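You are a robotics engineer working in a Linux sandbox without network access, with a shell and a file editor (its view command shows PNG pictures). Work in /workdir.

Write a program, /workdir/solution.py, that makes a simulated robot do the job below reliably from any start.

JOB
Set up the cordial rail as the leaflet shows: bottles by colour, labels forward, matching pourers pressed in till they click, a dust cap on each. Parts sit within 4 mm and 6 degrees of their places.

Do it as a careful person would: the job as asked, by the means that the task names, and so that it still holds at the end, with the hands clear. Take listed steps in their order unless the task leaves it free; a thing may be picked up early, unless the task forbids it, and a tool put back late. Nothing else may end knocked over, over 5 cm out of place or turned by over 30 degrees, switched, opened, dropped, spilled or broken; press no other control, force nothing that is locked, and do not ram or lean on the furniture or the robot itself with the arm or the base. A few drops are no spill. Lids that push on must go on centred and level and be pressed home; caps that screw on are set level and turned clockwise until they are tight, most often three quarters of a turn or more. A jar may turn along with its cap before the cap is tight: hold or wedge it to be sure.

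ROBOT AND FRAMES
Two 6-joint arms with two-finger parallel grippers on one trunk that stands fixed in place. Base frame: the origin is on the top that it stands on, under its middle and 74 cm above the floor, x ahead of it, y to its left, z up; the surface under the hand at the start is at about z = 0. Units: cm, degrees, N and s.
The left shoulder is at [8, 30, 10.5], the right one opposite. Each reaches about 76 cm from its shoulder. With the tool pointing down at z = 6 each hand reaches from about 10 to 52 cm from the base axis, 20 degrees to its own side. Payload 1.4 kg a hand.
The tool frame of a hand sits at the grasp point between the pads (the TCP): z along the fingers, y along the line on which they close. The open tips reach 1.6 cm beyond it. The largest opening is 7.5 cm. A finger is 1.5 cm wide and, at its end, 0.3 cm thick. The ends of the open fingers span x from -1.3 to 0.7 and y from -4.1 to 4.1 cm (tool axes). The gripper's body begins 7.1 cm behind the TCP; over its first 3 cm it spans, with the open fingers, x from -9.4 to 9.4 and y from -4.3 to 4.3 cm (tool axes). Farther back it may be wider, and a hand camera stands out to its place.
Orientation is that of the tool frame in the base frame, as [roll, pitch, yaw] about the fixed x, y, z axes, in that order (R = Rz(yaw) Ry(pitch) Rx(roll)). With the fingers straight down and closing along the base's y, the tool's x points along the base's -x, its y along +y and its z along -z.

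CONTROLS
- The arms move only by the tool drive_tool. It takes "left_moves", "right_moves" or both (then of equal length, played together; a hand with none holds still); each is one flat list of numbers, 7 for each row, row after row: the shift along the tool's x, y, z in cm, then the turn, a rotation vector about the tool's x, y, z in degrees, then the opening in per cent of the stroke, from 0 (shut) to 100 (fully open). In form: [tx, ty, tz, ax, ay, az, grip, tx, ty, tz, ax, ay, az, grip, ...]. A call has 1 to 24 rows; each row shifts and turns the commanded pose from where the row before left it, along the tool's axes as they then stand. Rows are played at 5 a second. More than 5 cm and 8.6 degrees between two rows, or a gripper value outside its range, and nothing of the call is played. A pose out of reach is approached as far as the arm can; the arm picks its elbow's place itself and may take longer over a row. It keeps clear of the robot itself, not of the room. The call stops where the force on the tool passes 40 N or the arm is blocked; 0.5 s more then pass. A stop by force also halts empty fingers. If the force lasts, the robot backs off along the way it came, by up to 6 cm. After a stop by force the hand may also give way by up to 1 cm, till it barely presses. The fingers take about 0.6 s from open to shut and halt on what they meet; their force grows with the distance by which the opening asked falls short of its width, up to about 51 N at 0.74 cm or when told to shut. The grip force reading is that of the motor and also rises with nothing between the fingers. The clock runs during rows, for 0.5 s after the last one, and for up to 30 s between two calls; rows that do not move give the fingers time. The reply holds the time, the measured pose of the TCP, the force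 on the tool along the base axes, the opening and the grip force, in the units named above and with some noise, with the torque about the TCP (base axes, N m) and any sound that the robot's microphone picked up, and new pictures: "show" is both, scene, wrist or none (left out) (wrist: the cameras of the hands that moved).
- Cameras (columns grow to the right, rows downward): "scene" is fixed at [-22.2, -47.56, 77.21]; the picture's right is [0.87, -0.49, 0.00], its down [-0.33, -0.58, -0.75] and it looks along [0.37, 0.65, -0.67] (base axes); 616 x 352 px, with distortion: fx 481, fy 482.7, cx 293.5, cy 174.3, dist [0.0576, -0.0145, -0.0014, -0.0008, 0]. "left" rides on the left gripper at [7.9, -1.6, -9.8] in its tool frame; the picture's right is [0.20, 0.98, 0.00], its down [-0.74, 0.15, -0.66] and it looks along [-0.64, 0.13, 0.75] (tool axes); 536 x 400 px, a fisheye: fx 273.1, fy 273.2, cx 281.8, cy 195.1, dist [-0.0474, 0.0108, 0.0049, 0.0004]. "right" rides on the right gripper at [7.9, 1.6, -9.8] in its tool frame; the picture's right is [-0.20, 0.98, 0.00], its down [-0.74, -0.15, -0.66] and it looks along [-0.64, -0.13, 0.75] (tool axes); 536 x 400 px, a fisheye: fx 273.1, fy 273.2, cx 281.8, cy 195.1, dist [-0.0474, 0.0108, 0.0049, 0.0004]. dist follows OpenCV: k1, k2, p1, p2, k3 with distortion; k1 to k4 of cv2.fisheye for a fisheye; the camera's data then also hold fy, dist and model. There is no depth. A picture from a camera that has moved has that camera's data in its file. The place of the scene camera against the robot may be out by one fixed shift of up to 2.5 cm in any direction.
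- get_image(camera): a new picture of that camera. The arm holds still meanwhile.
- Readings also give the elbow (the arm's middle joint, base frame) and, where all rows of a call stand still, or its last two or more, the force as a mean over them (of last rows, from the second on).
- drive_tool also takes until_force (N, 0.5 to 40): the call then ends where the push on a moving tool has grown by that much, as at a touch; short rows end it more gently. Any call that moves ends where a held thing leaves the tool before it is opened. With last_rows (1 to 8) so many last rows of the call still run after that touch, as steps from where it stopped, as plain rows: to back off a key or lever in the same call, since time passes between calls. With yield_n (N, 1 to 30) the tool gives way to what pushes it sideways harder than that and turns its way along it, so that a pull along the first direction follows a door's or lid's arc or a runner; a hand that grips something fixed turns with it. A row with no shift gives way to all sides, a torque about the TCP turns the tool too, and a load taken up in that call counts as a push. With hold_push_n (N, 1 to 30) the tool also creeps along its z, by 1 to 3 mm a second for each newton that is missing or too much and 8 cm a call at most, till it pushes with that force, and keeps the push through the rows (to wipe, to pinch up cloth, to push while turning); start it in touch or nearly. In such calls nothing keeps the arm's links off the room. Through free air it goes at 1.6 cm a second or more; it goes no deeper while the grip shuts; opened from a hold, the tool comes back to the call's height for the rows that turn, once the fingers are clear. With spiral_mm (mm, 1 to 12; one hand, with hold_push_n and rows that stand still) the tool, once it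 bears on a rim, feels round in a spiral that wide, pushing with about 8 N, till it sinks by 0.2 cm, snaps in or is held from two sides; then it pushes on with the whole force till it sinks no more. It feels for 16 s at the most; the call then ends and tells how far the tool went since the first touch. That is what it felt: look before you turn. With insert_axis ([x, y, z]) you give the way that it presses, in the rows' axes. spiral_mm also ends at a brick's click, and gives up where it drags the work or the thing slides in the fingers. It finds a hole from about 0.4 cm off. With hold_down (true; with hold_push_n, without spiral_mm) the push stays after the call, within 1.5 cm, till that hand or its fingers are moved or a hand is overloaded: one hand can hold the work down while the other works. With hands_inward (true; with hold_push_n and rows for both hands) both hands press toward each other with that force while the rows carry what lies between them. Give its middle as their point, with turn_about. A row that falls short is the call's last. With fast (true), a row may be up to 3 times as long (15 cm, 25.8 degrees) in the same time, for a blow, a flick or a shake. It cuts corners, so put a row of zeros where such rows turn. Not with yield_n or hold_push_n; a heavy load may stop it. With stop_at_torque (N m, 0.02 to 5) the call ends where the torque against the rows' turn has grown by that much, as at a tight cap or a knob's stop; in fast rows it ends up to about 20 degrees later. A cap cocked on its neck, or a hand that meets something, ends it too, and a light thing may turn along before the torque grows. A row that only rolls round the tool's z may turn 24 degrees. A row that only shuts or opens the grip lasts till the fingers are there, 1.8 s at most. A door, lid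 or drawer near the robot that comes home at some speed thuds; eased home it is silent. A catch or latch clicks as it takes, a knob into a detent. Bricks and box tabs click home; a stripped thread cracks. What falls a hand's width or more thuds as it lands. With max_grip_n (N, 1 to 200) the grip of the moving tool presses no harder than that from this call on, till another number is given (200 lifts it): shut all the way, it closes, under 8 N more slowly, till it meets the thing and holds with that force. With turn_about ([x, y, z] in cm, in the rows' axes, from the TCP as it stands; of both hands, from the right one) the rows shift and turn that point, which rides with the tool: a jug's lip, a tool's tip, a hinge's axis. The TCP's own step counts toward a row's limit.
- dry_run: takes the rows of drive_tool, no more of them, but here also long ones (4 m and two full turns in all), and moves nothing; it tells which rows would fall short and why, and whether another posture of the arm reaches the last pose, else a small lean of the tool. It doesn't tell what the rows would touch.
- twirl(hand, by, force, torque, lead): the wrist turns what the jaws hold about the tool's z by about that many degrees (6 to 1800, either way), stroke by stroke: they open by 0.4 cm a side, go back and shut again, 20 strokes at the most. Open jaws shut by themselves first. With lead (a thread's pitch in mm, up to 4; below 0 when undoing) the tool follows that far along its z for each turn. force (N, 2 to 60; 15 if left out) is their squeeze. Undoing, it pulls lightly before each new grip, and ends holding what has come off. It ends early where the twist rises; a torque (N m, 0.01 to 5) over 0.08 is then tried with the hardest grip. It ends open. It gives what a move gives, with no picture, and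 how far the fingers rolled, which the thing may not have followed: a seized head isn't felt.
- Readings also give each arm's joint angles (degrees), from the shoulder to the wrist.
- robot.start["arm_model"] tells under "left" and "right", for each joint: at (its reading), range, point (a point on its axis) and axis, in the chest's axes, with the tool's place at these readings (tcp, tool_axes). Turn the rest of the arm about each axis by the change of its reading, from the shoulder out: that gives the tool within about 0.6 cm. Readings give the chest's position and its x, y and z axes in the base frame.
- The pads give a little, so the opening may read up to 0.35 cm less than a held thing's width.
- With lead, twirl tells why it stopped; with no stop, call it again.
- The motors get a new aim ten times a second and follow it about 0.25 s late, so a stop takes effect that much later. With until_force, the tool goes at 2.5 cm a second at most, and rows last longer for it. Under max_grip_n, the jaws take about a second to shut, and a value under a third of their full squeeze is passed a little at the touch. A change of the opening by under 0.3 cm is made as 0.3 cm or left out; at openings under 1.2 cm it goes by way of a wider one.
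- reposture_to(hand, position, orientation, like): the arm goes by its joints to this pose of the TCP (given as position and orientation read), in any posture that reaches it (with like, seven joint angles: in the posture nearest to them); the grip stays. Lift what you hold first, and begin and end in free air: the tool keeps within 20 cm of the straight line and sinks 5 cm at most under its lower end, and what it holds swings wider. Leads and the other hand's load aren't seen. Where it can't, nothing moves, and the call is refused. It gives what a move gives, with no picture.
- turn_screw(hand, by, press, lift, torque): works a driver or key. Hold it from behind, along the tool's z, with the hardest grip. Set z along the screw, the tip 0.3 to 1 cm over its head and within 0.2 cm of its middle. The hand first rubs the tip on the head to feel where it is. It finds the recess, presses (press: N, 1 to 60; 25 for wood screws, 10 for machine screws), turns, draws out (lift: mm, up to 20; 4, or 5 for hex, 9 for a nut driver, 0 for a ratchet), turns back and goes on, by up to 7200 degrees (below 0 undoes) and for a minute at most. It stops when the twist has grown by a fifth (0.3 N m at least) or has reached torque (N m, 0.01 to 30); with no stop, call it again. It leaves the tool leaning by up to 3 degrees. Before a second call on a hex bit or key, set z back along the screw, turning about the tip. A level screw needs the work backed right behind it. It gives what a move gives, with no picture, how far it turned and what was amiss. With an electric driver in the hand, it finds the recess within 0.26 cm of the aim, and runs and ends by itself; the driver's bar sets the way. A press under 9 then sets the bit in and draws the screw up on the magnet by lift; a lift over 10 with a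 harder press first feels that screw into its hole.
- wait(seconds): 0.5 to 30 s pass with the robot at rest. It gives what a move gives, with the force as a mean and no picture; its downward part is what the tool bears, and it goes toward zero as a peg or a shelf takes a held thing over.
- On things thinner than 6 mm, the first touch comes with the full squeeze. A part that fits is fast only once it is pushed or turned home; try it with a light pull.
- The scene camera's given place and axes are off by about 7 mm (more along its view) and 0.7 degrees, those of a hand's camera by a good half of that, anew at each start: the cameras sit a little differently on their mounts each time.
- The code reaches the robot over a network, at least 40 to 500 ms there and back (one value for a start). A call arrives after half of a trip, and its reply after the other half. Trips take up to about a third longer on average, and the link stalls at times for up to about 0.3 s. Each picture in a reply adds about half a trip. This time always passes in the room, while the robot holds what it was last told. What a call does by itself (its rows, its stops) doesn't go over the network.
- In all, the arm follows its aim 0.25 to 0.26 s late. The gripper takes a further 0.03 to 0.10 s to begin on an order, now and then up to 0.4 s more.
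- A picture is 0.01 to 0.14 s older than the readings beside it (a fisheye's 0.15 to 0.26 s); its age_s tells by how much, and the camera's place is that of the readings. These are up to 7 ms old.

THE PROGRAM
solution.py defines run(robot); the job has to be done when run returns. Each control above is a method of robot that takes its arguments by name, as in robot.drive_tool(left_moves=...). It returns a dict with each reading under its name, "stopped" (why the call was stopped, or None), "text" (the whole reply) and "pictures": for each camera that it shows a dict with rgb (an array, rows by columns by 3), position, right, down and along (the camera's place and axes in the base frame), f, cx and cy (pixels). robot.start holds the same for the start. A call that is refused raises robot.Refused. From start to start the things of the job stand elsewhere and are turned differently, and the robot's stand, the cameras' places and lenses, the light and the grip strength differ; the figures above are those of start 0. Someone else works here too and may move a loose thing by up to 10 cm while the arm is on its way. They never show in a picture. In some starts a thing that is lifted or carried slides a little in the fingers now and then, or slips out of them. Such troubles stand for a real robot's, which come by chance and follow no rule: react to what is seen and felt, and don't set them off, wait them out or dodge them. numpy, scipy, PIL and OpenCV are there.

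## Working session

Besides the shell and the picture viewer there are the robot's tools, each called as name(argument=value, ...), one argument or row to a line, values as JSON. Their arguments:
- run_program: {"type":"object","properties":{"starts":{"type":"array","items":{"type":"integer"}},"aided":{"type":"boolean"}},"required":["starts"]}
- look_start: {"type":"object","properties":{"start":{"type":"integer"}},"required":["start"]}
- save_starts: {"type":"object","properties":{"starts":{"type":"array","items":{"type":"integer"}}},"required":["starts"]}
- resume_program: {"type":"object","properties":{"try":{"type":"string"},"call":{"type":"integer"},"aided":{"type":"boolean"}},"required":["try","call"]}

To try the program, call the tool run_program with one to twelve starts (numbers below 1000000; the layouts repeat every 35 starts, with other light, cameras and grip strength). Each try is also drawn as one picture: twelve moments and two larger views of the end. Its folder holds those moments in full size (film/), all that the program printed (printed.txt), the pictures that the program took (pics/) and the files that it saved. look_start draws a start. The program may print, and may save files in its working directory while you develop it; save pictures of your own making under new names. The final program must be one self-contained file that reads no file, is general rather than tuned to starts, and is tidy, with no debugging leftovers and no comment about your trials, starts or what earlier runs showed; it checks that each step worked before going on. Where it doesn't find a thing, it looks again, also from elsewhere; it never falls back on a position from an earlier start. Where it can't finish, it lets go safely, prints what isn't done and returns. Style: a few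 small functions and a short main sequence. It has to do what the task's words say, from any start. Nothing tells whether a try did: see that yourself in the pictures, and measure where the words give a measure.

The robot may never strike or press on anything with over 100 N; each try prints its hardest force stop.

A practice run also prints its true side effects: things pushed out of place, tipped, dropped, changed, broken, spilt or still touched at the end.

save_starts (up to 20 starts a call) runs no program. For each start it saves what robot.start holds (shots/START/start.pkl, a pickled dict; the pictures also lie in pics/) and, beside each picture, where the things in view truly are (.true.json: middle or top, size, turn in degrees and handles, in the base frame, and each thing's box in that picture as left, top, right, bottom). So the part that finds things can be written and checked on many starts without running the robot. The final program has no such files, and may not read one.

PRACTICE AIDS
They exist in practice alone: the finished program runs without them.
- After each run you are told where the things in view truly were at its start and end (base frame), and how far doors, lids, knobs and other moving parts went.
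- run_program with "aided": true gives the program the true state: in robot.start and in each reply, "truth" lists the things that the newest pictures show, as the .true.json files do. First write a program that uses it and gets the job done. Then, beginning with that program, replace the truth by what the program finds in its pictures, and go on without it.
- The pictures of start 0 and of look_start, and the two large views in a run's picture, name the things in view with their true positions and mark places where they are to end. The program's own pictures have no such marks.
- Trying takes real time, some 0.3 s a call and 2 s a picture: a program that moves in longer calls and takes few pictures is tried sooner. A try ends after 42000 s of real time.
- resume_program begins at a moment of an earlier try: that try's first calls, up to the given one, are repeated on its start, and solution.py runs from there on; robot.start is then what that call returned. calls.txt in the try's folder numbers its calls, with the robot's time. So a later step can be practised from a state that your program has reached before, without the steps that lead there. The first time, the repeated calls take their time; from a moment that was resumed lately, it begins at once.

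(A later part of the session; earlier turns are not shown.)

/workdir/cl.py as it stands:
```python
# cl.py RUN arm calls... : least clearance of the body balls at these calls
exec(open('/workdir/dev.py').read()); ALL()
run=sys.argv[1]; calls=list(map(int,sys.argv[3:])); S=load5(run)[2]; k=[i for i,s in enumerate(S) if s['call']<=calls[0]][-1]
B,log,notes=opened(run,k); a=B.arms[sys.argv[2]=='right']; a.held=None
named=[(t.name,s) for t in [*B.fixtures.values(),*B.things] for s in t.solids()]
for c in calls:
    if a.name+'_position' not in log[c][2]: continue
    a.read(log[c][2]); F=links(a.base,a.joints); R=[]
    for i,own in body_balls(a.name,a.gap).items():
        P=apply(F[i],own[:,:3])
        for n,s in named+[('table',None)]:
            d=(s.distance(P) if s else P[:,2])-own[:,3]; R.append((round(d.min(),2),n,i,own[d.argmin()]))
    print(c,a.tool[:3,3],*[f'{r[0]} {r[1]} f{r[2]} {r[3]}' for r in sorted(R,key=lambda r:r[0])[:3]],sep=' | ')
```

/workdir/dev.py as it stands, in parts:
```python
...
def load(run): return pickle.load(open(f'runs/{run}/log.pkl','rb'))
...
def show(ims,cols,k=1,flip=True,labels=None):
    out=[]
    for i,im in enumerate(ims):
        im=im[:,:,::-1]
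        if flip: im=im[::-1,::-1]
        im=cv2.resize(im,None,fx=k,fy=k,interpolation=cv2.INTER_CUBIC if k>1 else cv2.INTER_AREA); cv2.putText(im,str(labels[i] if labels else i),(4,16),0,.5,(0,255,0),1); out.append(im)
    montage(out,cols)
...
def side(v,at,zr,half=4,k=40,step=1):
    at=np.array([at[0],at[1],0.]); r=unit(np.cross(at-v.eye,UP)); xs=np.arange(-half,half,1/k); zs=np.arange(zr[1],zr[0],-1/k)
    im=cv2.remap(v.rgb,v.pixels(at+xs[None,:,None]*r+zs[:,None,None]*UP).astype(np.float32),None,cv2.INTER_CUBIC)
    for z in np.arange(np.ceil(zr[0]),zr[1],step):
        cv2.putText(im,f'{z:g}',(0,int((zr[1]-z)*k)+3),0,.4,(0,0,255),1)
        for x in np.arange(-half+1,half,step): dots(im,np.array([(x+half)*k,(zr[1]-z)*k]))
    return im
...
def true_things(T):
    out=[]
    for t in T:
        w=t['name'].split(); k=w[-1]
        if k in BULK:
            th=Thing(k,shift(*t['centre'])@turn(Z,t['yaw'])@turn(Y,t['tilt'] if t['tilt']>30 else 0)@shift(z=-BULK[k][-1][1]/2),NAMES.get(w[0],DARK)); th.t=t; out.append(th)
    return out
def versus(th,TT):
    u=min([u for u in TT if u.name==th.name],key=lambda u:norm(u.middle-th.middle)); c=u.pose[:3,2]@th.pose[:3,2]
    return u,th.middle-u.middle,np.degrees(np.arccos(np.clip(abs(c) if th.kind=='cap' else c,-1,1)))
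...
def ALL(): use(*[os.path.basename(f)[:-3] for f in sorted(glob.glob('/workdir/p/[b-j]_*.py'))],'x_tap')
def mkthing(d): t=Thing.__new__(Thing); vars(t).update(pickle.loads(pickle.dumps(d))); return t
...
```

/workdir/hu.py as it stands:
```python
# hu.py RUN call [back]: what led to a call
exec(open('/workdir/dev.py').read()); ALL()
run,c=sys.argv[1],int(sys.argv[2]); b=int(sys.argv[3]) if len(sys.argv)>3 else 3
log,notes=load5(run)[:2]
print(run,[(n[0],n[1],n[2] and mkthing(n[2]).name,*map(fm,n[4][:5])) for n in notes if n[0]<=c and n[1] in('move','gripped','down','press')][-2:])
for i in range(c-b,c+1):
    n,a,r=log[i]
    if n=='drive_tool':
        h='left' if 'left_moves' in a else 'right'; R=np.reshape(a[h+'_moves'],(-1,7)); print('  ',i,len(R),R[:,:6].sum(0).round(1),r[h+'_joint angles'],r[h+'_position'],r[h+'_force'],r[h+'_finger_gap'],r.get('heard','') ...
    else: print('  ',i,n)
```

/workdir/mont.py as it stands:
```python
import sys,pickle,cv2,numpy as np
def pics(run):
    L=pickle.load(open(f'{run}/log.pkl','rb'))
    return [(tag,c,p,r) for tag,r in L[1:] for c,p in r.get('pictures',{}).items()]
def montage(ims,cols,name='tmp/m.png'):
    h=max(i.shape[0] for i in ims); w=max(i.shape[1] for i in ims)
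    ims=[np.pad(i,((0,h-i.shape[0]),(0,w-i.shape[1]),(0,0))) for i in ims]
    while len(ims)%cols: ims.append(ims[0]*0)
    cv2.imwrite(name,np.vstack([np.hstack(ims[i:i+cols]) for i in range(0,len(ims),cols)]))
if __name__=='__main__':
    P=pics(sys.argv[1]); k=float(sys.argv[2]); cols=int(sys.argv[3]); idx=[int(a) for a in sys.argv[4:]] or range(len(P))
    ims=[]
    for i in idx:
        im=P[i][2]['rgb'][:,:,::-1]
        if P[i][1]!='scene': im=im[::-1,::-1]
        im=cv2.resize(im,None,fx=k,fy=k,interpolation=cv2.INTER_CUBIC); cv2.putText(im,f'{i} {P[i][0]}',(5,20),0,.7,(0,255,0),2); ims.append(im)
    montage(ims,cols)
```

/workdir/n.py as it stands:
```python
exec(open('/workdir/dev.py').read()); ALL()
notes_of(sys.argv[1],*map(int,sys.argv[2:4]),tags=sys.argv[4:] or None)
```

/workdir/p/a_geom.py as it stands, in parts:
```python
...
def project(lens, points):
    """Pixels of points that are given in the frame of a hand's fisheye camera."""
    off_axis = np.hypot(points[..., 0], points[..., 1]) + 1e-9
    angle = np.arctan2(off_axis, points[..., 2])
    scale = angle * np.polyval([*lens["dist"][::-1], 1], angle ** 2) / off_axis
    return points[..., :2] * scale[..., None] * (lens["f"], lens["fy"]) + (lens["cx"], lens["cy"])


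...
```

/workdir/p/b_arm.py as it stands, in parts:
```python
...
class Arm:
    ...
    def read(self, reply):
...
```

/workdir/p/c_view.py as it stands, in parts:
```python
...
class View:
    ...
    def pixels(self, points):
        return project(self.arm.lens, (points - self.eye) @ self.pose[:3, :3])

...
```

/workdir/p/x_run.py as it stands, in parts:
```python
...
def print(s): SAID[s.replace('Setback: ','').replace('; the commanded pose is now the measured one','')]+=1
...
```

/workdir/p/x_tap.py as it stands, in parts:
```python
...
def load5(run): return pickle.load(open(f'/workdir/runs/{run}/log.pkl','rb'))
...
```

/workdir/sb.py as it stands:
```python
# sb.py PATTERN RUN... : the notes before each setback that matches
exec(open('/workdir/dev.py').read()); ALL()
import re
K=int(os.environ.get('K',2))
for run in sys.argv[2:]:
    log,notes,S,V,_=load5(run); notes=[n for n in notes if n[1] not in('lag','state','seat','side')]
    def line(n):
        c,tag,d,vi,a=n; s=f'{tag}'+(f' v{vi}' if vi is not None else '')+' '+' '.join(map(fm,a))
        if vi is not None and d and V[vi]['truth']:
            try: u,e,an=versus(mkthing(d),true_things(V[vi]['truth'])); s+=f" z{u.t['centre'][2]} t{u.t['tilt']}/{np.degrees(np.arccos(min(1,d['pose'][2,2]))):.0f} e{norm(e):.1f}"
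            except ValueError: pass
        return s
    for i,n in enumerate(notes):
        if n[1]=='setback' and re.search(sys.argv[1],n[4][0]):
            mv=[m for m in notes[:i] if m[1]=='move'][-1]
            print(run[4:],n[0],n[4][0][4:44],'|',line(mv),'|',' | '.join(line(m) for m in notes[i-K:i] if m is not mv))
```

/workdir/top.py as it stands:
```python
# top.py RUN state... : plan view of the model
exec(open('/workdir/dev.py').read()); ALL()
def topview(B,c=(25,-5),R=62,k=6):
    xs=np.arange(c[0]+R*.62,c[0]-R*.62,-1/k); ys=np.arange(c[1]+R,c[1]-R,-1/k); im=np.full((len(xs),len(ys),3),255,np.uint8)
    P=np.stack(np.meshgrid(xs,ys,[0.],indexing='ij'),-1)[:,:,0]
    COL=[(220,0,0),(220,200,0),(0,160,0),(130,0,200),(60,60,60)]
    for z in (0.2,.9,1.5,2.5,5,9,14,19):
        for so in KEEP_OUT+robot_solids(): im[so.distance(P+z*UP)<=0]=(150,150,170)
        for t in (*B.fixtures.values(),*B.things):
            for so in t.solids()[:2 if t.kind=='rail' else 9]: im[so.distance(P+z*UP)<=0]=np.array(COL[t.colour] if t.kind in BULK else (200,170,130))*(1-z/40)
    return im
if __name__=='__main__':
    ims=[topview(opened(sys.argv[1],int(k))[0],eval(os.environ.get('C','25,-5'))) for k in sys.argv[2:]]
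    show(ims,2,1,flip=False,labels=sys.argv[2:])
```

View /workdir/tmp/m.png

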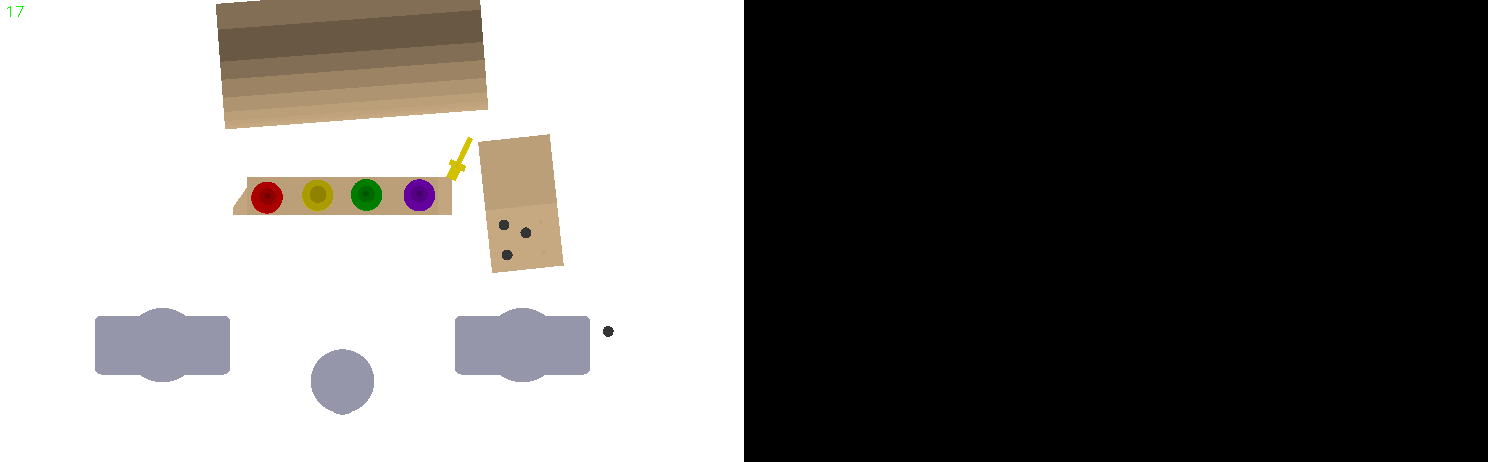

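```bash
cd /workdir && export OMP_NUM_THREADS=1; python3 n.py 028_start33 0 9999 move setback press | cut -c1-110 | awk '{printf "%s ; ", $0} END {print ""}' | fold -w 3000; python3 top.py 028_start33 0 20; cat short.py
```

```text
80 move purple bottle 13.88 left 1 70 True ; 114 setback  the left arm fell short ; 120 setback  the right arm finds no free way ; 126 setback  the purple bottle cannot be looked at ; 132 setback  the right arm finds no free way ; 138 setback  the right arm finds no free way ; 144 setback  the right arm finds no free way ; 153 setback  the purple bottle cannot be looked at ; 196 move purple bottle 22.60 left 1 80 True ; 282 move purple bottle 31.38 left 1 80 True ; 298 setback  a pose is out of reach ; 330 move red bottle 1.81 right 0 30 True ; 404 move green bottle 13.43 left 0 30 False ; 465 move green bottle 8.20 left 0 60 True ; 512 setback  the green bottle cannot be set down as it is held ; 552 move purple bottle 20.19 left 1 70 True ; 579 setback  the right arm finds no free way ; 610 move green bottle 11.12 left 0 60 True ; 632 setback  the green bottle cannot be set down as it is held ; 654 setback  the left arm fell short ; 674 move green bottle 10.44 left 1 50 True ; 785 move green bottle 15.11 left 1 50 True ; 849 move purple bottle 36.02 left 0 30 False ; 905 move purple bottle 19.01 right 1 30 True ; 960 setback  a pose is out of reach ; 963 move purple bottle 28.81 right 1 30 True ; 1014 move yellow bottle 10.81 right 0 30 False ; 1078 move yellow bottle 3.60 left 1 40 True ; 1154 move purple pourer 64.17 right 3 100 False ; 1193 move purple pourer 55.40 left 2 80 True ; 1205 setback  the purple pourer is not where it was ; 1219 move purple pourer 57.03 left 2 80 True ; 1247 setback  the left hand is held up ; 1275 move purple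 pourer 15.73 left 0 90 True ; 1290 setback  the purple pourer cannot be set down as it is held ; 1317 move purple pourer 15.30 left 0 90 True ; 1330 setback  the purple pourer cannot be set down as it is held ; 1360 move green pourer 20.33 right 2 -40 False ; 1409 move green pourer 5.76 left 0 70 True ; 1431 setback  the right arm fell short ; 1463 move green pourer 6.03 left 0 70 True ; 1558 setback  the green pourer is not between the fingers ; 1581 press green pourer 0.00 False [-1.25 -0.97  0.87] [-0.33  1.5  -0.73  0.99  0.71 -0.32] 0.86 ; 1615 setback  the left hand is held up ; 1643 press green pourer -18 True [-0.99 -0.53  0.67] [ 0.08  7.72  5.39 13.28 -7.24 -0.07] 0.88 ; 1663 move red pourer 5.70 right 0 30 True ; 1720 press red pourer -18 True [ 0.19 -0.07  0.04] [-0.03  2.31  4.56  7.91 -0.84  0.14] 0.88 ; 1744 move purple pourer 19.12 left 0 90 True ; 1766 setback  the purple pourer cannot be set down as it is held ; 1791 move purple pourer 19.17 left 0 90 True ; 1810 setback  the purple pourer cannot be set down as it is held ; 1841 move yellow pourer 14.82 right 3 -70 False ; 1880 move yellow pourer 6.48 left 0 70 True ; 1970 press yellow pourer -18 True [ 0.21 -0.13  0.23] [-0.03  6.    4.26 11.04  6.62 -0.01] 0.88 ; 1988 move purple pourer 19.62 left 0 90 True ; 2018 setback  the left hand is held up ; 2048 move purple pourer 19.95 left 1 90 True ; 2146 press purple pourer -18 True [0.01 0.28
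 0.33] [-0.01  8.55  6.11 16.95  0.02  0.37] 0.88 ; 2151 setback  the left hand is held up ; 2167 press purple pourer 0.00 True [-0.04 -0.07  0.5 ] [-0.21  1.26 -0.42  0.76 -0.77  0.44] 0.90 ; 2187 move purple bottle inf left 0 -130 True ; 2187 setback  no hand can get at the purple bottle ; 2189 move purple bottle inf left 0 -130 True ; 2189 setback  no hand can get at the purple bottle ; 2191 move purple bottle inf left 0 -130 True ; 2191 setback  no hand can get at the purple bottle ; 2193 move purple bottle inf left 0 -130 True ; 2193 setback  no hand can get at the purple bottle ; 2202 move cap inf left 0 -130 True ; 2202 setback  no hand can get at the cap ; 2210 move cap inf left 0 -130 True ; 2210 setback  no hand can get at the cap ; 2219 move cap inf left 0 -130 True ; 2219 setback  no hand can get at the cap ; 2227 move cap inf left 0 -130 True ; 2227 setback  no hand can get at the cap ; 2235 move cap inf left 0 -130 True ; 2235 setback  no hand can get at the cap ; 2244 move cap inf left 0 -130 True ; 2244 setback  no hand can get at the cap ; 2252 move cap inf left 0 -130 True ; 2252 setback  no hand can get at the cap ; 2260 move cap inf left 0 -130 True ; 2260 setback  no hand can get at the cap ; 2268 move cap inf left 0 -130 True ; 2268 setback  no hand can get at the cap ; 2277 move cap inf left 0 -130 True ; 2277 setback  no hand can get at the cap ; 2286 move cap inf left 0 -130 True ; 2286 setback  no hand can get at the cap ; 2366 setback  the cap had to be searched for ; 2375 move cap 18.87 right 0 30 False ; 2420 move cap 20.43 right 0 20 False ; 2472 move cap 19.92 right 0 20 False ; 2522 move cap 13.99 left 1 60 True ; 2587 setback  the cap cannot be set down as it is held ; 2622 move cap 4.41 left 0 50 True ; 2697 setback  the left arm fell short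 ; 2727 press cap -27 False [0.09 0.36 0.58] [ -0.05   8.97   6.51  14.43 -14.59  -0.13] 1.73 ; 2750 move cap 22.80 left 0 50 False ; 2805 move cap 11.19 left 1 70 True ; 2822 setback  the left arm fell short ; 2858 move cap 11.16 left 1 70 True ; 2874 setback  the left arm fell short ; 2908 move cap 37.74 left 1 50 False ; 2958 move cap 13.74 left 1 70 True ; 2974 setback  the left arm fell short ; 3009 move cap 14.40 left 1 70 True ; 3029 setback  the left arm fell short ; 3064 move cap 16.31 left 1 70 True ; 3082 setback  the left arm fell short ; 3117 move cap 17.84 left 1 70 True ; 3206 move cap 8.51 left 0 90 True ; 3301 press cap -27 False [-0.03 -0.1  -0.01] [ 0.04  7.78  6.76 14.    5.93 -0.09] 1.66 ; 
exec(open('/workdir/dev.py').read()); ALL()
for run in sys.argv[1:]:
    log=load5(run)[0]
    for i,(n,k,r) in enumerate(log):
        if n=='drive_tool' and (r['stopped'] or 'out of reach' in r['text']):
            h='left' if 'left_moves' in k else 'right'
            print(run,i,h,r[h+'_joint angles'],r[h+'_position'],[l[:260] for l in r['text'].split('\n') if 'out of reach' in l or 'stopped in' in l])
```

View /workdir/tmp/m.png

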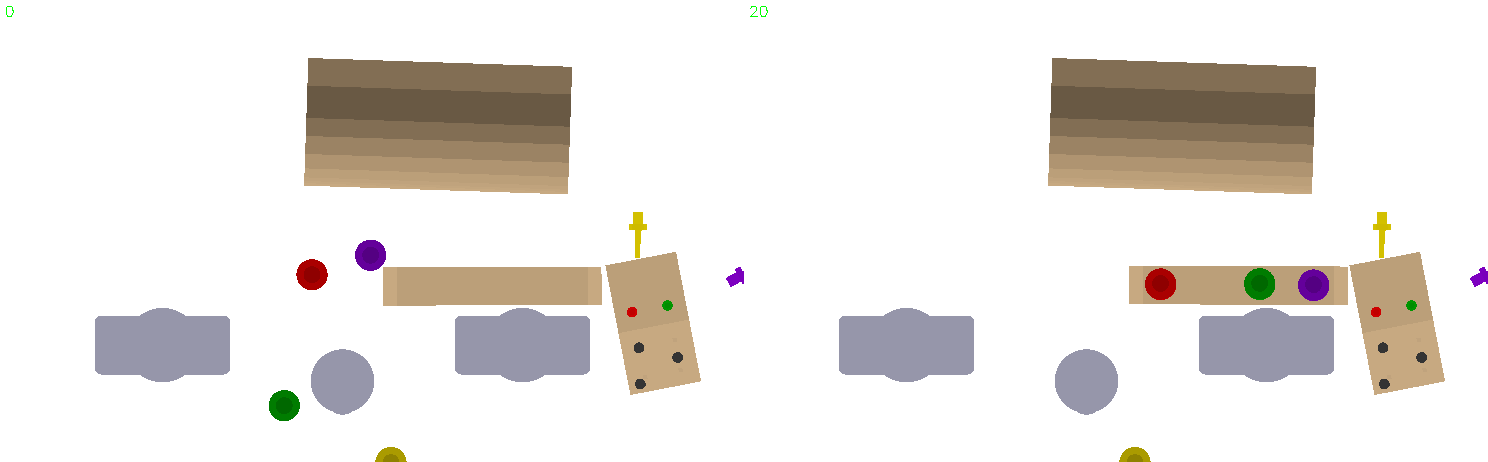

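```bash
cd /workdir && export OMP_NUM_THREADS=1; python3 n.py 028_start0 0 9999 move setback | cut -c1-90 | awk '{printf "%s ; ", $0} END {print ""}' | fold -w 3000; python3 sb.py . 028_start{3,4,10,11} | cut -c1-330; python3 sb.py "pourer|held up|reach" 028_start0 | cut -c1-330; C=25,15 python3 top.py 028_start0 0 6
```

```text
80 move red bottle 8.03 left 0 30 True ; 160 move red bottle 4.60 left 0 30 True ; 229 move purple bottle 1.46 left 0 30 True ; 304 move yellow bottle 10.07 left 0 30 False ; 357 move yellow bottle 3.89 left 0 30 True ; 438 move green bottle 9.97 left 0 30 False ; 493 move green bottle 3.61 left 0 -90 False ; 513 setback  the green bottle cannot be set down as it is held ; 520 setback  the right arm finds no free way ; 526 setback  the right arm finds no free way ; 532 setback  the right arm finds no free way ; 538 setback  the right arm finds no free way ; 562 move green bottle 22.71 left 0 60 False ; 567 setback  the green bottle is no longer where it was ; 591 move green bottle 24.51 left 1 80 False ; 649 move green bottle 3.69 right 1 40 True ; 727 move red pourer 5.28 left 0 40 True ; 837 move yellow pourer 7.11 right 0 90 True ; 918 setback  the yellow pourer is not where it was ; 968 move green pourer 5.36 right 0 50 True ; 1095 move purple pourer 6.97 right 0 90 True ; 1223 move cap 9.58 left 0 40 True ; 1341 move cap 4.35 right 0 50 True ; 1436 setback  the right hand is held up ; 1486 move cap 4.71 right 0 40 True ; 1574 move cap 1.63 right 0 50 False ; 1626 move cap 29.35 right 1 50 False ; 1681 move cap 10.40 right 0 80 True ; 1760 setback  a pose is out of reach ; 1763 move cap 11.77 right 1 70 True ; 
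start3 186 green bottle is not between the fingers | move 5.15 left 1 50 True | refit v53 0.72 0.6907644 z8.3 t0/0 e0.4 | gripped 3.32
start3 915 red pourer cannot be set down as it is h | move 12.10 left 1 100 True | gripped 0.90 | held v212 [0.65] 0.90 z5.1 t91/93 e0.3
start4 955 ped in row 9 (right hand): the held thin | move 5.05 right 0 50 True | gripped 0.90 | held v218 [0.72] 0.86 z5.2 t90/89 e0.7
start4 1264 se is out of reach | move 3.83 right 0 40 True | refit v283 0.83 0.5301537 z18.8 t0/0 e0.3 | held v283 [0.52 0.88] 1.54 z26.9 t5/9 e0.2
start10 275 red bottle does not go in | move 1.11 left 0 30 True | held v85 [0.76 0.72] 5.15 z11.9 t2/2 e0.5 | down [ 0.86 -0.8   3.62] [-0.34 -0.52  2.69  0.16  0.35 -0.49]
start11 505 ped in row 7 (left hand): the held thing | move 13.27 left 1 40 False | gripped 3.29 | held v130 [0.87] 3.27 z13.1 t0/2 e0.6
start11 541 ped in row 11 (left hand): the held thin | move 5.78 left 1 50 True | gripped 2.88 | held v139 [0.6] 2.73 z5.3 t69/79 e0.6
start11 772 red pourer is not between the fingers | move 4.52 left 0 40 True | refit v191 0.81 0.5809393 z18.9 t0/1 e0.7 | gripped 0.48
start0 918 yellow pourer is not where it was | move 7.11 right 0 90 True | inspect v215 0.70 [0.04 0.18 0.  ] -77.45 z18.9 t0/1 e0.2 | refit v216 0.13 0.11595366 z18.9 t0/2 e0.3
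start0 1436 right hand is held up | move 4.35 right 0 50 True | inspect v320 0.63 [0.06 0.83 0.  ] -77.40 z21.8 t1/0 e0.1 | refit v321 0.79 0.729355 z21.8 t1/0 e0.5
start0 1760 se is out of reach | move 10.40 right 0 80 True | inspect v386 0.87 [0.16 1.17 0.  ] -94.38 z21.9 t4/4 e0.3 | refit v387 0.87 0.7692308 z21.9 t4/3 e0.9
```

View /workdir/tmp/m.png

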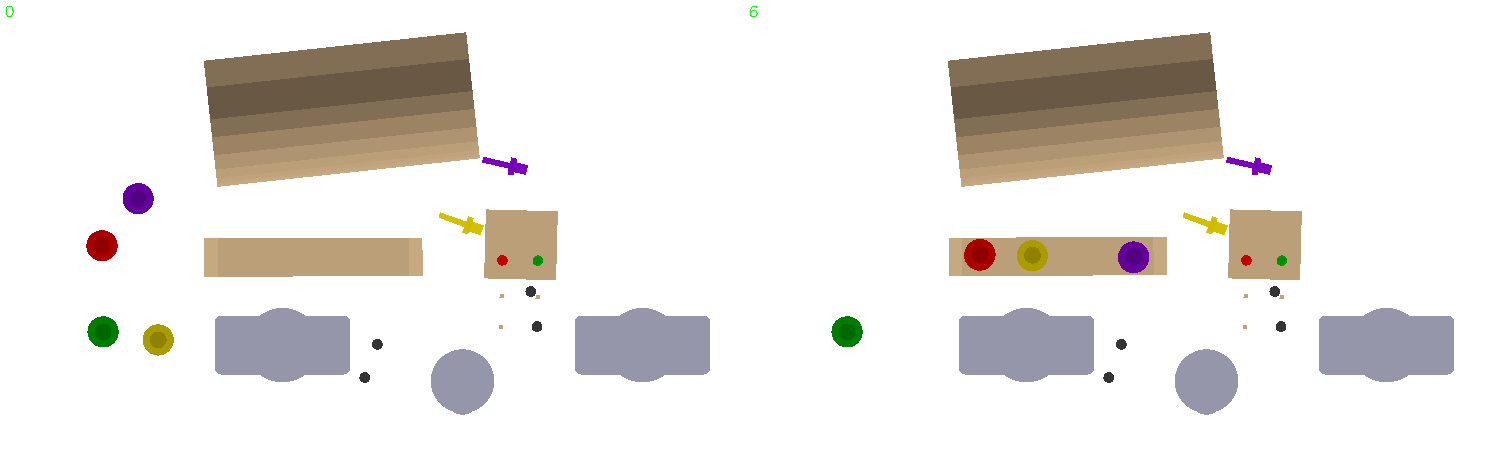

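```bash
cd /workdir && export OMP_NUM_THREADS=1; python3 n.py 028_start0 455 650 examine move gripped held down refit| cut -c1-170 | sed 's/green bottle//' | head -40; echo; python3 n.py 028_start10 140 280 move gripped held down setback| cut -c1-170 | sed 's/red bottle//'
```

```text
463 gripped  5.29
466 held  v119 [0.7] 5.29 | true [8.5, 59.7, 12.5] t5 y-171 err [-0.38  0.01  0.67] tilt 4.3
470 held  v120 [0.74] 5.11 | true [32.4, 53.2, 12.1] t5 y32 err [-0.35  0.11  0.13] tilt 4.6
481 held  v121 [0.74] 5.11 | true [33.0, 53.1, 8.3] t1 y34 err [-0.48  0.16  0.14] tilt 0.1
481 down  [-0.03  0.    0.19] [-0.37  0.54  1.27 -1.48 -0.52 -0.22]
484 refit  v122 0.76 0.4888235 | true [33.0, 53.0, 8.3] t0 y34 err [-0.35  0.25  0.16] tilt 0.5
489 examine  v123 1 | true [26.7, 43.5, 2.6] t90 y177 err [-0.43  0.06  0.17] tilt 90.0
493 examine  v124 1 | true [26.7, 43.5, 2.6] t90 y177 err [-0.43  0.23  0.42] tilt 89.9
493 move  3.61 left 0 -90 False
504 refit  v128 0.76 0.45504364 | true [26.7, 43.5, 2.6] t90 y177 err [-0.3   0.24  0.33] tilt 89.6
506 refit  v129 0.77 0.40250415 | true [26.7, 43.5, 2.6] t90 y177 err [-0.33  0.27  0.24] tilt 89.8
510 gripped  5.15
513 held  v130 [0.65] 5.15 | true [26.5, 43.2, 6.9] t89 y177 err [-0.37  0.21  0.21] tilt 88.5
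548 examine  v131 1 | true [29.1, 43.7, 10.7] t88 y177 err [-9.22  7.35 -8.01] tilt 90.0
553 examine  v132 1 | true [29.1, 43.7, 10.7] t87 y177 err [-9.09 -0.23 -7.95] tilt 86.2
557 examine  v133 1 | true [29.1, 43.7, 10.7] t87 y177 err [ 2.43 -8.01 -2.4 ] tilt 0.0
562 examine  v134 1 | true [29.1, 43.7, 10.7] t87 y177 err [-12.06   5.36  -8.14] tilt 88.7
562 move  22.71 left 0 60 False
575 examine  v136 0 | true [29.1, 44.7, 2.6] t90 y177 err [-18.58  20.4   -0.02] tilt 78.9
578 examine  v137 1 | true [29.1, 44.7, 2.6] t90 y177 err [-16.19   4.47   5.57] tilt 0.0
582 examine  v138 0 | true [29.1, 44.7, 2.6] t90 y177 err [-16.19   4.47   5.57] tilt 0.0
587 examine  v139 0 | true [29.1, 44.7, 2.6] t90 y177 err [-16.19   4.47   5.57] tilt 0.0
591 examine  v140 1 | true [29.1, 44.7, 2.6] t90 y177 err [-0.13  0.37 -0.06] tilt 90.4
591 move  24.51 left 1 80 False
603 refit  v144 0.81 0.6754751 | true [29.1, 44.7, 2.6] t90 y177 err [-0.27 -0.03  0.02] tilt 90.9
607 refit  v145 0.76 0.6721569 | true [29.1, 44.7, 2.6] t90 y177 err [-0.19 -0.03  0.05] tilt 90.8
613 gripped  2.70
616 held  v146 [0.91] 2.66 | true [28.9, 44.1, 5.8] t83 y177 err [-0.17  0.05  0.19] tilt 84.7
622 held  v147 [0.86] 2.66 | true [39.4, -18.0, 12.7] t6 y-100 err [0.25 0.1  0.01] tilt 4.7
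633 held  v148 [0.84] 2.66 | true [38.9, -18.1, 8.3] t1 y-108 err [0.16 0.03 0.11] tilt 0.5
633 down  [-0.1  -0.02  0.16] [ 0.52 -1.84  0.7  -1.25  0.86  0.1 ]
636 refit  v149 0.76 0.6252187 | true [39.1, -18.2, 8.3] t0 y-108 err [-0.03 -0.04 -0.04] tilt 2.0
643 examine  v150 1 | true [39.1, -18.2, 8.3] t0 y-108 err [ 0.49  0.1  -0.29] tilt 0.0
649 examine  v151 1 | true [39.1, -18.2, 8.3] t0 y-108 err [ 0.03 -0.26 -0.18] tilt 0.0
649 move  3.69 right 1 40 True

149 held  v49 [0.67 0.72] 5.13 | true [36.5, -11.7, 12.7] t1 y-90 err [0.05 0.67 0.11] tilt 0.6
153 held  v51 [0.67 0.68] 5.13 | true [36.7, -12.0, 12.1] t2 y-90 err [0.05 0.64 0.18] tilt 0.2
165 held  v53 [0.65 0.69] 5.13 | true [37.0, -12.3, 11.8] t2 y-90 err [-0.04  0.71  0.15] tilt 2.1
165 down  [ 0.45 -0.5   3.66] [-0.36  0.09  1.73  0.51 -0.35  0.47]
177 held  v57 [0.51 0.78] 5.13 | true [36.7, -11.4, 12.4] t3 y-90 err [0.12 0.37 0.13] tilt 3.0
180 held  v59 [0.61 0.72] 5.15 | true [36.7, -11.5, 11.9] t1 y-90 err [0.09 0.37 0.16] tilt 0.5
191 held  v61 [0.68 0.72] 5.15 | true [36.8, -11.9, 11.8] t1 y-91 err [0.1  0.4  0.11] tilt 1.0
191 down  [ 0.24 -0.04  3.62] [ 0.11 -0.26  1.96 -0.14  0.42  0.58]
203 held  v65 [0.52 0.72] 5.15 | true [36.4, -11.5, 11.8] t1 y-90 err [0.11 0.52 0.21] tilt 0.2
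207 held  v67 [0.71 0.7 ] 5.15 | true [36.7, -12.1, 12.2] t1 y-90 err [0.05 0.57 0.04] tilt 0.3
220 held  v69 [0.77 0.71] 5.15 | true [37.0, -12.7, 11.8] t1 y-90 err [ 0.16  0.55 -0.04] tilt 1.0
220 down  [ 0.51 -0.96  3.47] [ 0.27  1.61  2.3   1.89 -0.49 -0.5 ]
232 held  v73 [0.56 0.72] 5.15 | true [36.3, -11.8, 11.8] t1 y-91 err [0.18 0.51 0.2 ] tilt 1.3
234 held  v75 [0.6  0.71] 5.15 | true [36.3, -11.8, 11.8] t2 y-91 err [0.19 0.49 0.2 ] tilt 1.6
246 held  v77 [0.76 0.74] 5.15 | true [37.0, -12.5, 11.8] t3 y-91 err [ 0.09  0.44 -0.02] tilt 2.7
246 down  [ 0.62 -1.04  3.5 ] [ 0.44  1.45  2.7   2.87  0.42 -0.95]
258 held  v81 [0.74 0.73] 5.15 | true [36.3, -11.8, 12.7] t0 y-91 err [0.17 0.44 0.05] tilt 0.8
263 held  v83 [0.63 0.69] 5.15 | true [36.7, -11.8, 11.9] t1 y-90 err [0.2  0.51 0.15] tilt 1.0
274 held  v85 [0.76 0.72] 5.15 | true [37.3, -12.4, 11.9] t2 y-90 err [0.14 0.48 0.01] tilt 1.6
274 down  [ 0.86 -0.8   3.62] [-0.34 -0.52  2.69  0.16  0.35 -0.49]
275 setback  the  does not go in
```

```bash
cd /workdir && export OMP_NUM_THREADS=1; python3 n.py 028_start3 170 187 refit gripped | cut -c1-170; python3 hu.py 028_start3 186 4 | cut -c1-200; python3 n.py 028_start11 480 545 refit gripped held move| cut -c1-170; python3 hu.py 028_start11 505 6 | cut -c1-200;  python3 n.py 028_start11 755 773 refit gripped inspect| cut -c1-170; python3 hu.py 028_start11 772 5 | cut -c1-200
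```

```text
174 refit green bottle v52 0.77 0.7109745 | true [59.2, 51.0, 8.3] t0 y-21 err [-0.09 -0.06 -0.39] tilt 0.0
177 refit green bottle v53 0.72 0.6907644 | true [59.2, 51.0, 8.3] t0 y-21 err [-0.04  0.04 -0.38] tilt 0.0
186 gripped green bottle 3.32
028_start3 [(168, 'move', 'green bottle', '5.15', 'left', '1', '50', 'True'), (186, 'gripped', 'green bottle', '3.32')]
   182 3 [-0.5  0.6 -1.2  0.2 -0.4 -0.2] [-14.8, 36.3, 0.0, 62.2, 36.4, 121.5, 28.0] [58.46, 51.0, 15.4] [4.1, 0.7, 1.3] 4.65 
   183 3 [-1.5 -0.4 -0.6  0.9 -1.7 -1.1] [-14.7, 36.2, 0.0, 62.0, 36.3, 121.5, 28.0] [58.53, 51.01, 15.62] [-0.9, 0.0, -2.1] 4.65 
   184 3 [ 0.8  0.3  0.2 -0.4  0.9  0.6] [-14.7, 36.3, 0.0, 61.8, 36.2, 121.6, 28.0] [58.64, 51.02, 15.73] [5.2, -0.1, 1.3] 4.65 
   185 3 [-0.1  0.1 -0.2  0.1 -0.2 -0.1] [-14.7, 36.0, 0.0, 62.0, 36.1, 121.6, 28.0] [58.56, 51.01, 15.79] [4.9, -0.2, 1.0] 4.65 
   186 4 [0. 0. 0. 0. 0. 0.] [-14.7, 35.6, 0.0, 62.9, 35.6, 121.5, 27.7] [58.45, 50.95, 15.74] [2.8, 0.8, 0.3] 3.32 
484 move red bottle 13.27 left 1 40 False
491 refit red bottle v128 0.85 0.6309581 | true [52.0, 22.5, 8.8] t0 y12 err [ 0.09  0.01 -0.5 ] tilt 0.9
494 refit red bottle v129 0.81 0.56798214 | true [52.0, 22.5, 8.8] t0 y12 err [ 0.02  0.03 -0.5 ] tilt 1.1
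501 gripped red bottle 3.29
504 held red bottle v130 [0.87] 3.27 | true [51.6, 22.6, 13.1] t0 y12 err [ 0.37  0.18 -0.43] tilt 1.5
523 move red bottle 5.78 left 1 50 True
531 refit red bottle v137 0.86 0.5372549 | true [42.6, 35.0, 2.6] t90 y45 err [-0.22 -0.16 -0.31] tilt 88.9
533 refit red bottle v138 0.84 0.5821747 | true [42.6, 35.0, 2.6] t90 y45 err [-0.33 -0.27 -0.31] tilt 88.8
537 gripped red bottle 2.88
540 held red bottle v139 [0.6] 2.73 | true [42.5, 35.0, 5.3] t69 y31 err [-0.3  -0.29 -0.43] tilt 79.1
028_start11 [(484, 'move', 'red bottle', '13.27', 'left', '1', '40', 'False'), (501, 'gripped', 'red bottle', '3.29')]
   499 3 [ 0.6  0.4 -0.5 -0.2  0.3  0.1] [13.3, 16.2, 0.0, 86.5, 38.3, 107.0, 22.9] [51.93, 22.46, 15.28] [1.1, -0.6, 2.1] 4.65 
   500 3 [ 0.4  0.3 -0.2 -0.5  1.1  0.3] [13.2, 16.2, 0.0, 86.5, 38.4, 107.0, 22.9] [51.89, 22.56, 15.25] [1.8, -0.8, -0.1] 4.65 
   501 4 [0. 0. 0. 0. 0. 0.] [13.2, 16.2, 0.0, 86.5, 38.6, 107.0, 22.9] [51.84, 22.58, 15.22] [2.0, -1.5, 0.7] 3.29 
   502 4 [-1.8 -0.4 -0.7  0.9 -3.7 -0.9] [13.2, 16.2, 0.0, 86.5, 38.5, 107.1, 22.9] [51.86, 22.57, 15.29] [3.7, -1.9, -0.8] 3.29 
   503 10 [-3.7 -0.4 -2.8 -0.  -0.3 -0.2] [13.1, 16.9, 0.0, 75.4, 49.2, 107.0, 22.8] [51.58, 22.69, 19.63] [-2.6, 1.1, -7.1] 3.27 
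   504 get_image
   505 15 [ 1.7 11.4 -1.8 17.3 -2.1 19.6] [1.9, 9.7, 0.0, 79.3, 42.6, 101.5, 8.9] [51.84, 31.11, 23.86] [2.2, -0.5, 1.6] 0.0 
756 inspect red bottle v189 0.80 [ 0.18 -0.15  3.42] -138.12 | true [52.0, 22.2, 8.8] t0 y-138 err [-0.18 -0.2  -0.43] tilt 1.5
756 inspect red pourer v189 0.74 [0.07 0.16 0.  ] -139.56 | true [52.0, 22.2, 18.9] t0 y-93 err [ 0.03 -0.16 -0.32] tilt 0.4
761 refit red pourer v190 0.84 0.5861438 | true [52.0, 22.2, 18.9] t0 y-93 err [ 0.25 -0.09 -0.42] tilt 0.2
764 refit red pourer v191 0.81 0.5809393 | true [52.0, 22.2, 18.9] t0 y-93 err [ 0.39 -0.18 -0.51] tilt 1.2
772 gripped red pourer 0.48
028_start11 [(736, 'down', 'red pourer', '[0.04 0.04 0.21]', '[-0.44 -1.16  0.59 -0.75 -0.78 -0.4 ]'), (772, 'gripped', 'red pourer', '0.48')]
   767 3 [-0.3  0.   0.2 -0.1 -0.6  0.2] [7.7, 28.7, 0.0, 54.0, 67.2, 79.7, -16.8] [51.94, 22.04, 19.87] [0.2, 1.0, 0.8] 2.59 
   768 3 [ 0.1  0.1  0.   1.  -0.1 -0.5] [7.5, 28.7, 0.0, 54.3, 66.5, 79.3, -16.7] [52.15, 22.07, 19.82] [0.6, 0.4, 2.4] 2.59 
   769 3 [ 0.4 -0.1 -1.5 -0.1  0.1 -0.3] [7.4, 28.6, 0.0, 54.7, 66.0, 79.0, -16.7] [52.26, 22.09, 19.76] [3.8, -1.4, 2.3] 2.61 
   770 3 [-0.5  0.4 -0.8 -1.5 -0.7  0.1] [7.3, 28.6, 0.0, 54.6, 66.1, 79.2, -16.7] [52.23, 22.17, 19.82] [1.2, -0.8, 0.6] 2.61 
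   771 3 [-0.1  0.1 -0.1 -0.4 -0.1 -0. ] [7.2, 28.6, 0.0, 54.2, 67.2, 79.3, -16.7] [51.95, 22.33, 19.86] [-1.2, -0.5, -2.1] 2.61 
   772 4 [0. 0. 0. 0. 0. 0.] [7.1, 28.5, 0.0, 54.1, 67.2, 79.4, -16.6] [51.97, 22.41, 19.93] [-0.6, -0.9, 0.7] 0.48 
```

```bash
cd /workdir && export OMP_NUM_THREADS=1; cat > gs.py <<'E'
exec(open('dev.py').read()); ALL()
import collections
G=collections.defaultdict(list)
for run in sorted(sum((glob.glob(f'runs/{p}_start*') for p in sys.argv[1:]),[])):
    run=run[5:]; log,notes=load5(run)[:2]; mv=None
    notes=[n for n in notes if n[1] in('move','gripped','setback','down','press','state')]
    for i,(c,tag,d,vi,a) in enumerate(notes):
        if tag=='state': mv=None
        if tag=='move': mv=a
        if tag=='gripped':
            nx=notes[i+1]; f='!' if nx[1]=='setback' and ('left the tool' in nx[4][0] or 'slipped' in nx[4][0]) else ''
            G[d['kind'],mv[2] if mv else 'P',d['pose'][2,2]>.9].append((mv[3] if mv else 0,a[0],f+(run[9:] if f else '')))
for k in sorted(G,key=str):
    v=sorted(G[k]); g=np.array([x[1] for x in v]); m=np.median(g)
    print(k,len(v),np.percentile(g,(5,50,95)),' '.join(f'{l}:{x}{f}' for l,x,f in v if f or abs(x-m)>.15 or k[:2]==('bottle',1)))
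E
python3 gs.py 026 028; python3 hu.py 028_start0 489 7 | cut -c1-200; python3 cl.py 028_start0 left 484 485 486 487 488 | head
```

```text
('bottle', 0, np.False_) 2 [5.13 5.14 5.15] 
('bottle', 0, np.True_) 98 [5.12 5.15 5.26] 30:5.16!13 30:5.33 40:5.14!13
('bottle', 1, np.False_) 2 [2.71 2.79 2.87] 50:2.88!11 80:2.7
('bottle', 1, np.True_) 32 [2.68 3.12 3.29] 30:3.0 30:3.0 30:3.12 30:3.12 30:3.19 30:3.22 30:3.24 30:3.25 30:3.25 40:3.04 40:3.07 40:3.1 40:3.1 40:3.13 40:3.16 40:3.17 40:3.18 40:3.2 40:3.22 40:3.23 40:3.29 40:3.29!11 50:2.91 50:3.01 50:3.02 50:3.32 60:2.83!5 70:2.68 70:2.88 80:2.67 80:2.68 80:2.68
('cap', 'P', np.True_) 21 [1.63 1.69 1.74] 
('cap', 0, np.False_) 8 [1.52 1.56 1.63] 
('cap', 0, np.True_) 68 [1.49 1.57 1.78] 30:1.74 30:1.74 40:1.74 40:1.75 40:1.76 40:1.76 40:1.76 40:1.76 40:1.77 40:1.77 40:1.78 40:1.79 40:1.8 50:1.76 60:1.78
('cap', 1, np.False_) 7 [1.52 1.6  1.68] 
('cap', 1, np.True_) 4 [1.58 1.65 1.78] 70:1.8
('cap', 2, np.False_) 1 [1.62 1.62 1.62] 
('pourer', 'P', np.True_) 68 [0.84 0.89 0.91] 0:0.48 0:2.43
('pourer', 0, np.False_) 46 [0.85 0.87 0.9 ] 50:0.9!4 90:0.84!21
('pourer', 0, np.True_) 20 [0.81 0.89 0.91] 30:0.0
('pourer', 1, np.False_) 8 [0.85 0.88 0.91] 100:0.85!5
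('pourer', 2, np.False_) 14 [0.   0.7  0.75] 50:0.0 70:0.0 80:0.0
('pourer', 2, np.True_) 1 [0.79 0.79 0.79] 
('pourer', 3, np.False_) 6 [2.75 2.81 2.83] 
('pourer', 4, np.False_) 8 [1.66 1.69 1.72] 
028_start0 [(463, 'gripped', 'green bottle', '5.29'), (481, 'down', 'green bottle', '[-0.03  0.    0.19]', '[-0.37  0.54  1.27 -1.48 -0.52 -0.22]')]
   482 3 [ 0.6 -0.4 -0.2  1.2  1.4 -1.1] [-46.9, 8.6, 0.0, 101.4, 53.3, 63.1, -54.8] [33.39, 52.91, 10.26] [0.6, -0.7, -1.2] 5.11 
   483 4 [0. 0. 0. 0. 0. 0.] [-46.8, 8.6, 0.0, 101.4, 53.3, 63.1, -54.8] [33.4, 52.89, 10.26] [0.1, -0.7, 0.1] 7.02 
   484 get_image
   485 11 [-0.6 -0.  -5.9 -0.7 -1.4  0.3] [-50.9, 6.5, 0.0, 94.5, 65.0, 61.8, -58.9] [30.79, 53.32, 14.24] [-0.5, -0.1, -2.1] 7.02 
   486 24 [  -2.4  -18.3   -1.4  -24.2   -8.2 -117.2] [-8.3, -6.7, 0.0, 97.7, 76.8, 121.9, 93.7] [33.8, 39.16, 19.06] [2.3, 0.5, 1.7] 7.02 
   487 4 [-0.3 -0.8 -0.1  1.8 -3.3 -8.7] [-6.2, -7.4, 0.0, 98.8, 76.2, 126.6, 105.7] [34.53, 39.67, 19.61] [1.1, 0.4, 2.6] 7.02 
   488 reposture_to
   489 get_image
485 | [29.91 53.72 14.26] | 6.89 green bottle f6 [  8.7   -1.75 -10.7    2.4 ] | 8.03 green bottle f6 [  8.7   -1.75 -10.7    2.4 ] | 8.87 green bottle f6 [  8.7   -1.75 -10.7    2.4 ]
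486 | [33.55 39.46 19.46] | 5.26 leaflet f6 [ 0.3  -3.66  1.45  0.15] | 5.46 leaflet f6 [ 0.3  -3.66  1.45  0.15] | 6.43 red bottle f6 [-0.4   4.81 -4.5   1.3 ]
487 | [34.27 39.95 20.07] | 5.55 leaflet f6 [ 0.3  -3.66  1.45  0.15] | 5.63 leaflet f6 [ 0.3  -3.66  1.45  0.15] | 6.87 red bottle f6 [-2.6   4.81 -4.5   1.3 ]
488 | [34.31 39.96 20.08] | 5.53 leaflet f6 [ 0.3  -3.66  1.45  0.15] | 5.62 leaflet f6 [ 0.3  -3.66  1.45  0.15] | 6.89 red bottle f6 [-2.6   4.81 -4.5   1.3 ]
```

```bash
cd /workdir && export OMP_NUM_THREADS=1; ls runs/027_start13/ ; ls runs/*/pics 2>/dev/null | head; ls tmp | head -30; cat > /tmp/a.py <<'E'
exec(open('dev.py').read()); ALL()
for run in sorted(sum((glob.glob(f'runs/{p}_start*') for p in ('026','028')),[])):
    run=run[5:]; log,notes,S,V,_=load5(run); mv=None
    notes=[n for n in notes if n[1] in('move','gripped','refit','state','held')]
    out=[]
    for i,(c,tag,d,vi,a) in enumerate(notes):
        if tag=='state': mv=None
        if tag=='move': mv=a
        if tag=='gripped' and mv and d['kind']=='bottle' and mv[2]==1 and mv[3]<=50:
            p=notes[i-1]; u,e,an=versus(mkthing(p[2]),true_things(V[p[3]]['truth']))
            out.append(f"{mv[1][0]}{mv[3]} gap {a[0]} ez {e[2]:.2f}")
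    if out: print(run,' | '.join(out))
E
python3 /tmp/a.py
```

```text
calls.txt
film.png
log.pkl
printed.txt
solution.py
000_scene.png
D.pkl
a.py
bore.pkl
bore.py
bore2.py
cols.npy
cols.pkl
cols.py
det.py
det2.py
dims.py
dryE.pkl
e.py
fing.pkl
lay.png
leads.py
leads2.py
m.png
m2.png
names.py
off.py
q.py
route12.pkl
route13.pkl
route17.pkl
route33.pkl
rt.py
s0.txt
s1.txt
s2.txt
026_start1 l30 gap 3.12 ez -0.18
026_start13 l30 gap 3.24 ez 0.05
026_start2 l30 gap 3.0 ez 0.32
026_start21 l40 gap 3.16 ez -0.23 | l30 gap 3.25 ez -0.10 | r40 gap 3.07 ez -0.04
026_start3 l50 gap 2.91 ez -0.58
026_start34 r40 gap 3.18 ez -0.18
026_start5 r40 gap 3.1 ez -0.07
026_start8 l30 gap 3.12 ez 0.23
028_start0 r40 gap 3.2 ez -0.20
028_start10 r40 gap 3.1 ez -0.12
028_start11 r40 gap 3.17 ez -0.31 | l40 gap 3.29 ez -0.50 | l50 gap 2.88 ez -0.31
028_start3 l50 gap 3.32 ez -0.38 | r40 gap 3.29 ez -0.17 | r40 gap 3.22 ez -0.10
028_start33 l50 gap 3.01 ez 0.09 | l50 gap 3.02 ez 0.13 | r30 gap 3.19 ez 0.07 | r30 gap 3.22 ez 0.04 | l40 gap 3.13 ez 0.17
028_start4 l40 gap 3.23 ez 0.08
028_start6 l30 gap 3.25 ez -0.32 | r40 gap 3.04 ez -0.09
028_start7 r30 gap 3.0 ez -0.08
```

```bash
cd /workdir && export OMP_NUM_THREADS=1; cat > /tmp/a.py <<'E'
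exec(open('dev.py').read()); ALL()
out=[]
for s in range(35):
    if not os.path.exists(f'shots/{s}/start.pkl'): continue
    st=pickle.load(open(f'shots/{s}/start.pkl','rb'))
    for cam in ('left','right'):
        p=st['pictures'][cam]; T=json.load(open(glob.glob(f'shots/{s}/pics/*{cam}*.true.json')[0]))
        T=T if isinstance(T,list) else T.get('things',T)
        class V: pass
        v=V(); v.rgb=p['rgb']; v.eye=np.array(p['position']); R=np.c_[p['right'],p['down'],p['along']]; v.pixels=lambda P,v=v,R=R,p=p: project(p,(P-v.eye)@R)
        for t in T:
            if 'bottle' in t['name'] and 'cordial' in t['name']:
                top=np.array([*t['centre'][:2],15]); u=v.pixels(top); d=norm(top-v.eye)
                if 30<u[0]<500 and 20<u[1]<380: out.append((d,s,cam,u,side(v,top,(10,18),4,36)))
out.sort(key=lambda o:o[0]); print([(round(o[0]),o[1],o[3]) for o in out[:10]])
show([o[-1] for o in out[:10]],5,1,flip=False)
E
python3 /tmp/a.py
```

```text
[(7, 19, array([265.47, 149.74])), (8, 12, array([400.3 , 130.01])), (9, 13, array([439.37, 142.9 ])), (9, 2, array([476.93, 167.55])), (10, 12, array([ 64.51, 126.98])), (10, 28, array([422.03, 147.9 ])), (11, 25, array([ 91.85, 178.78])), (12, 34, array([451.32, 221.73])), (13, 27, array([273.79, 300.83])), (13, 4, array([ 50.41, 189.08]))]
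```

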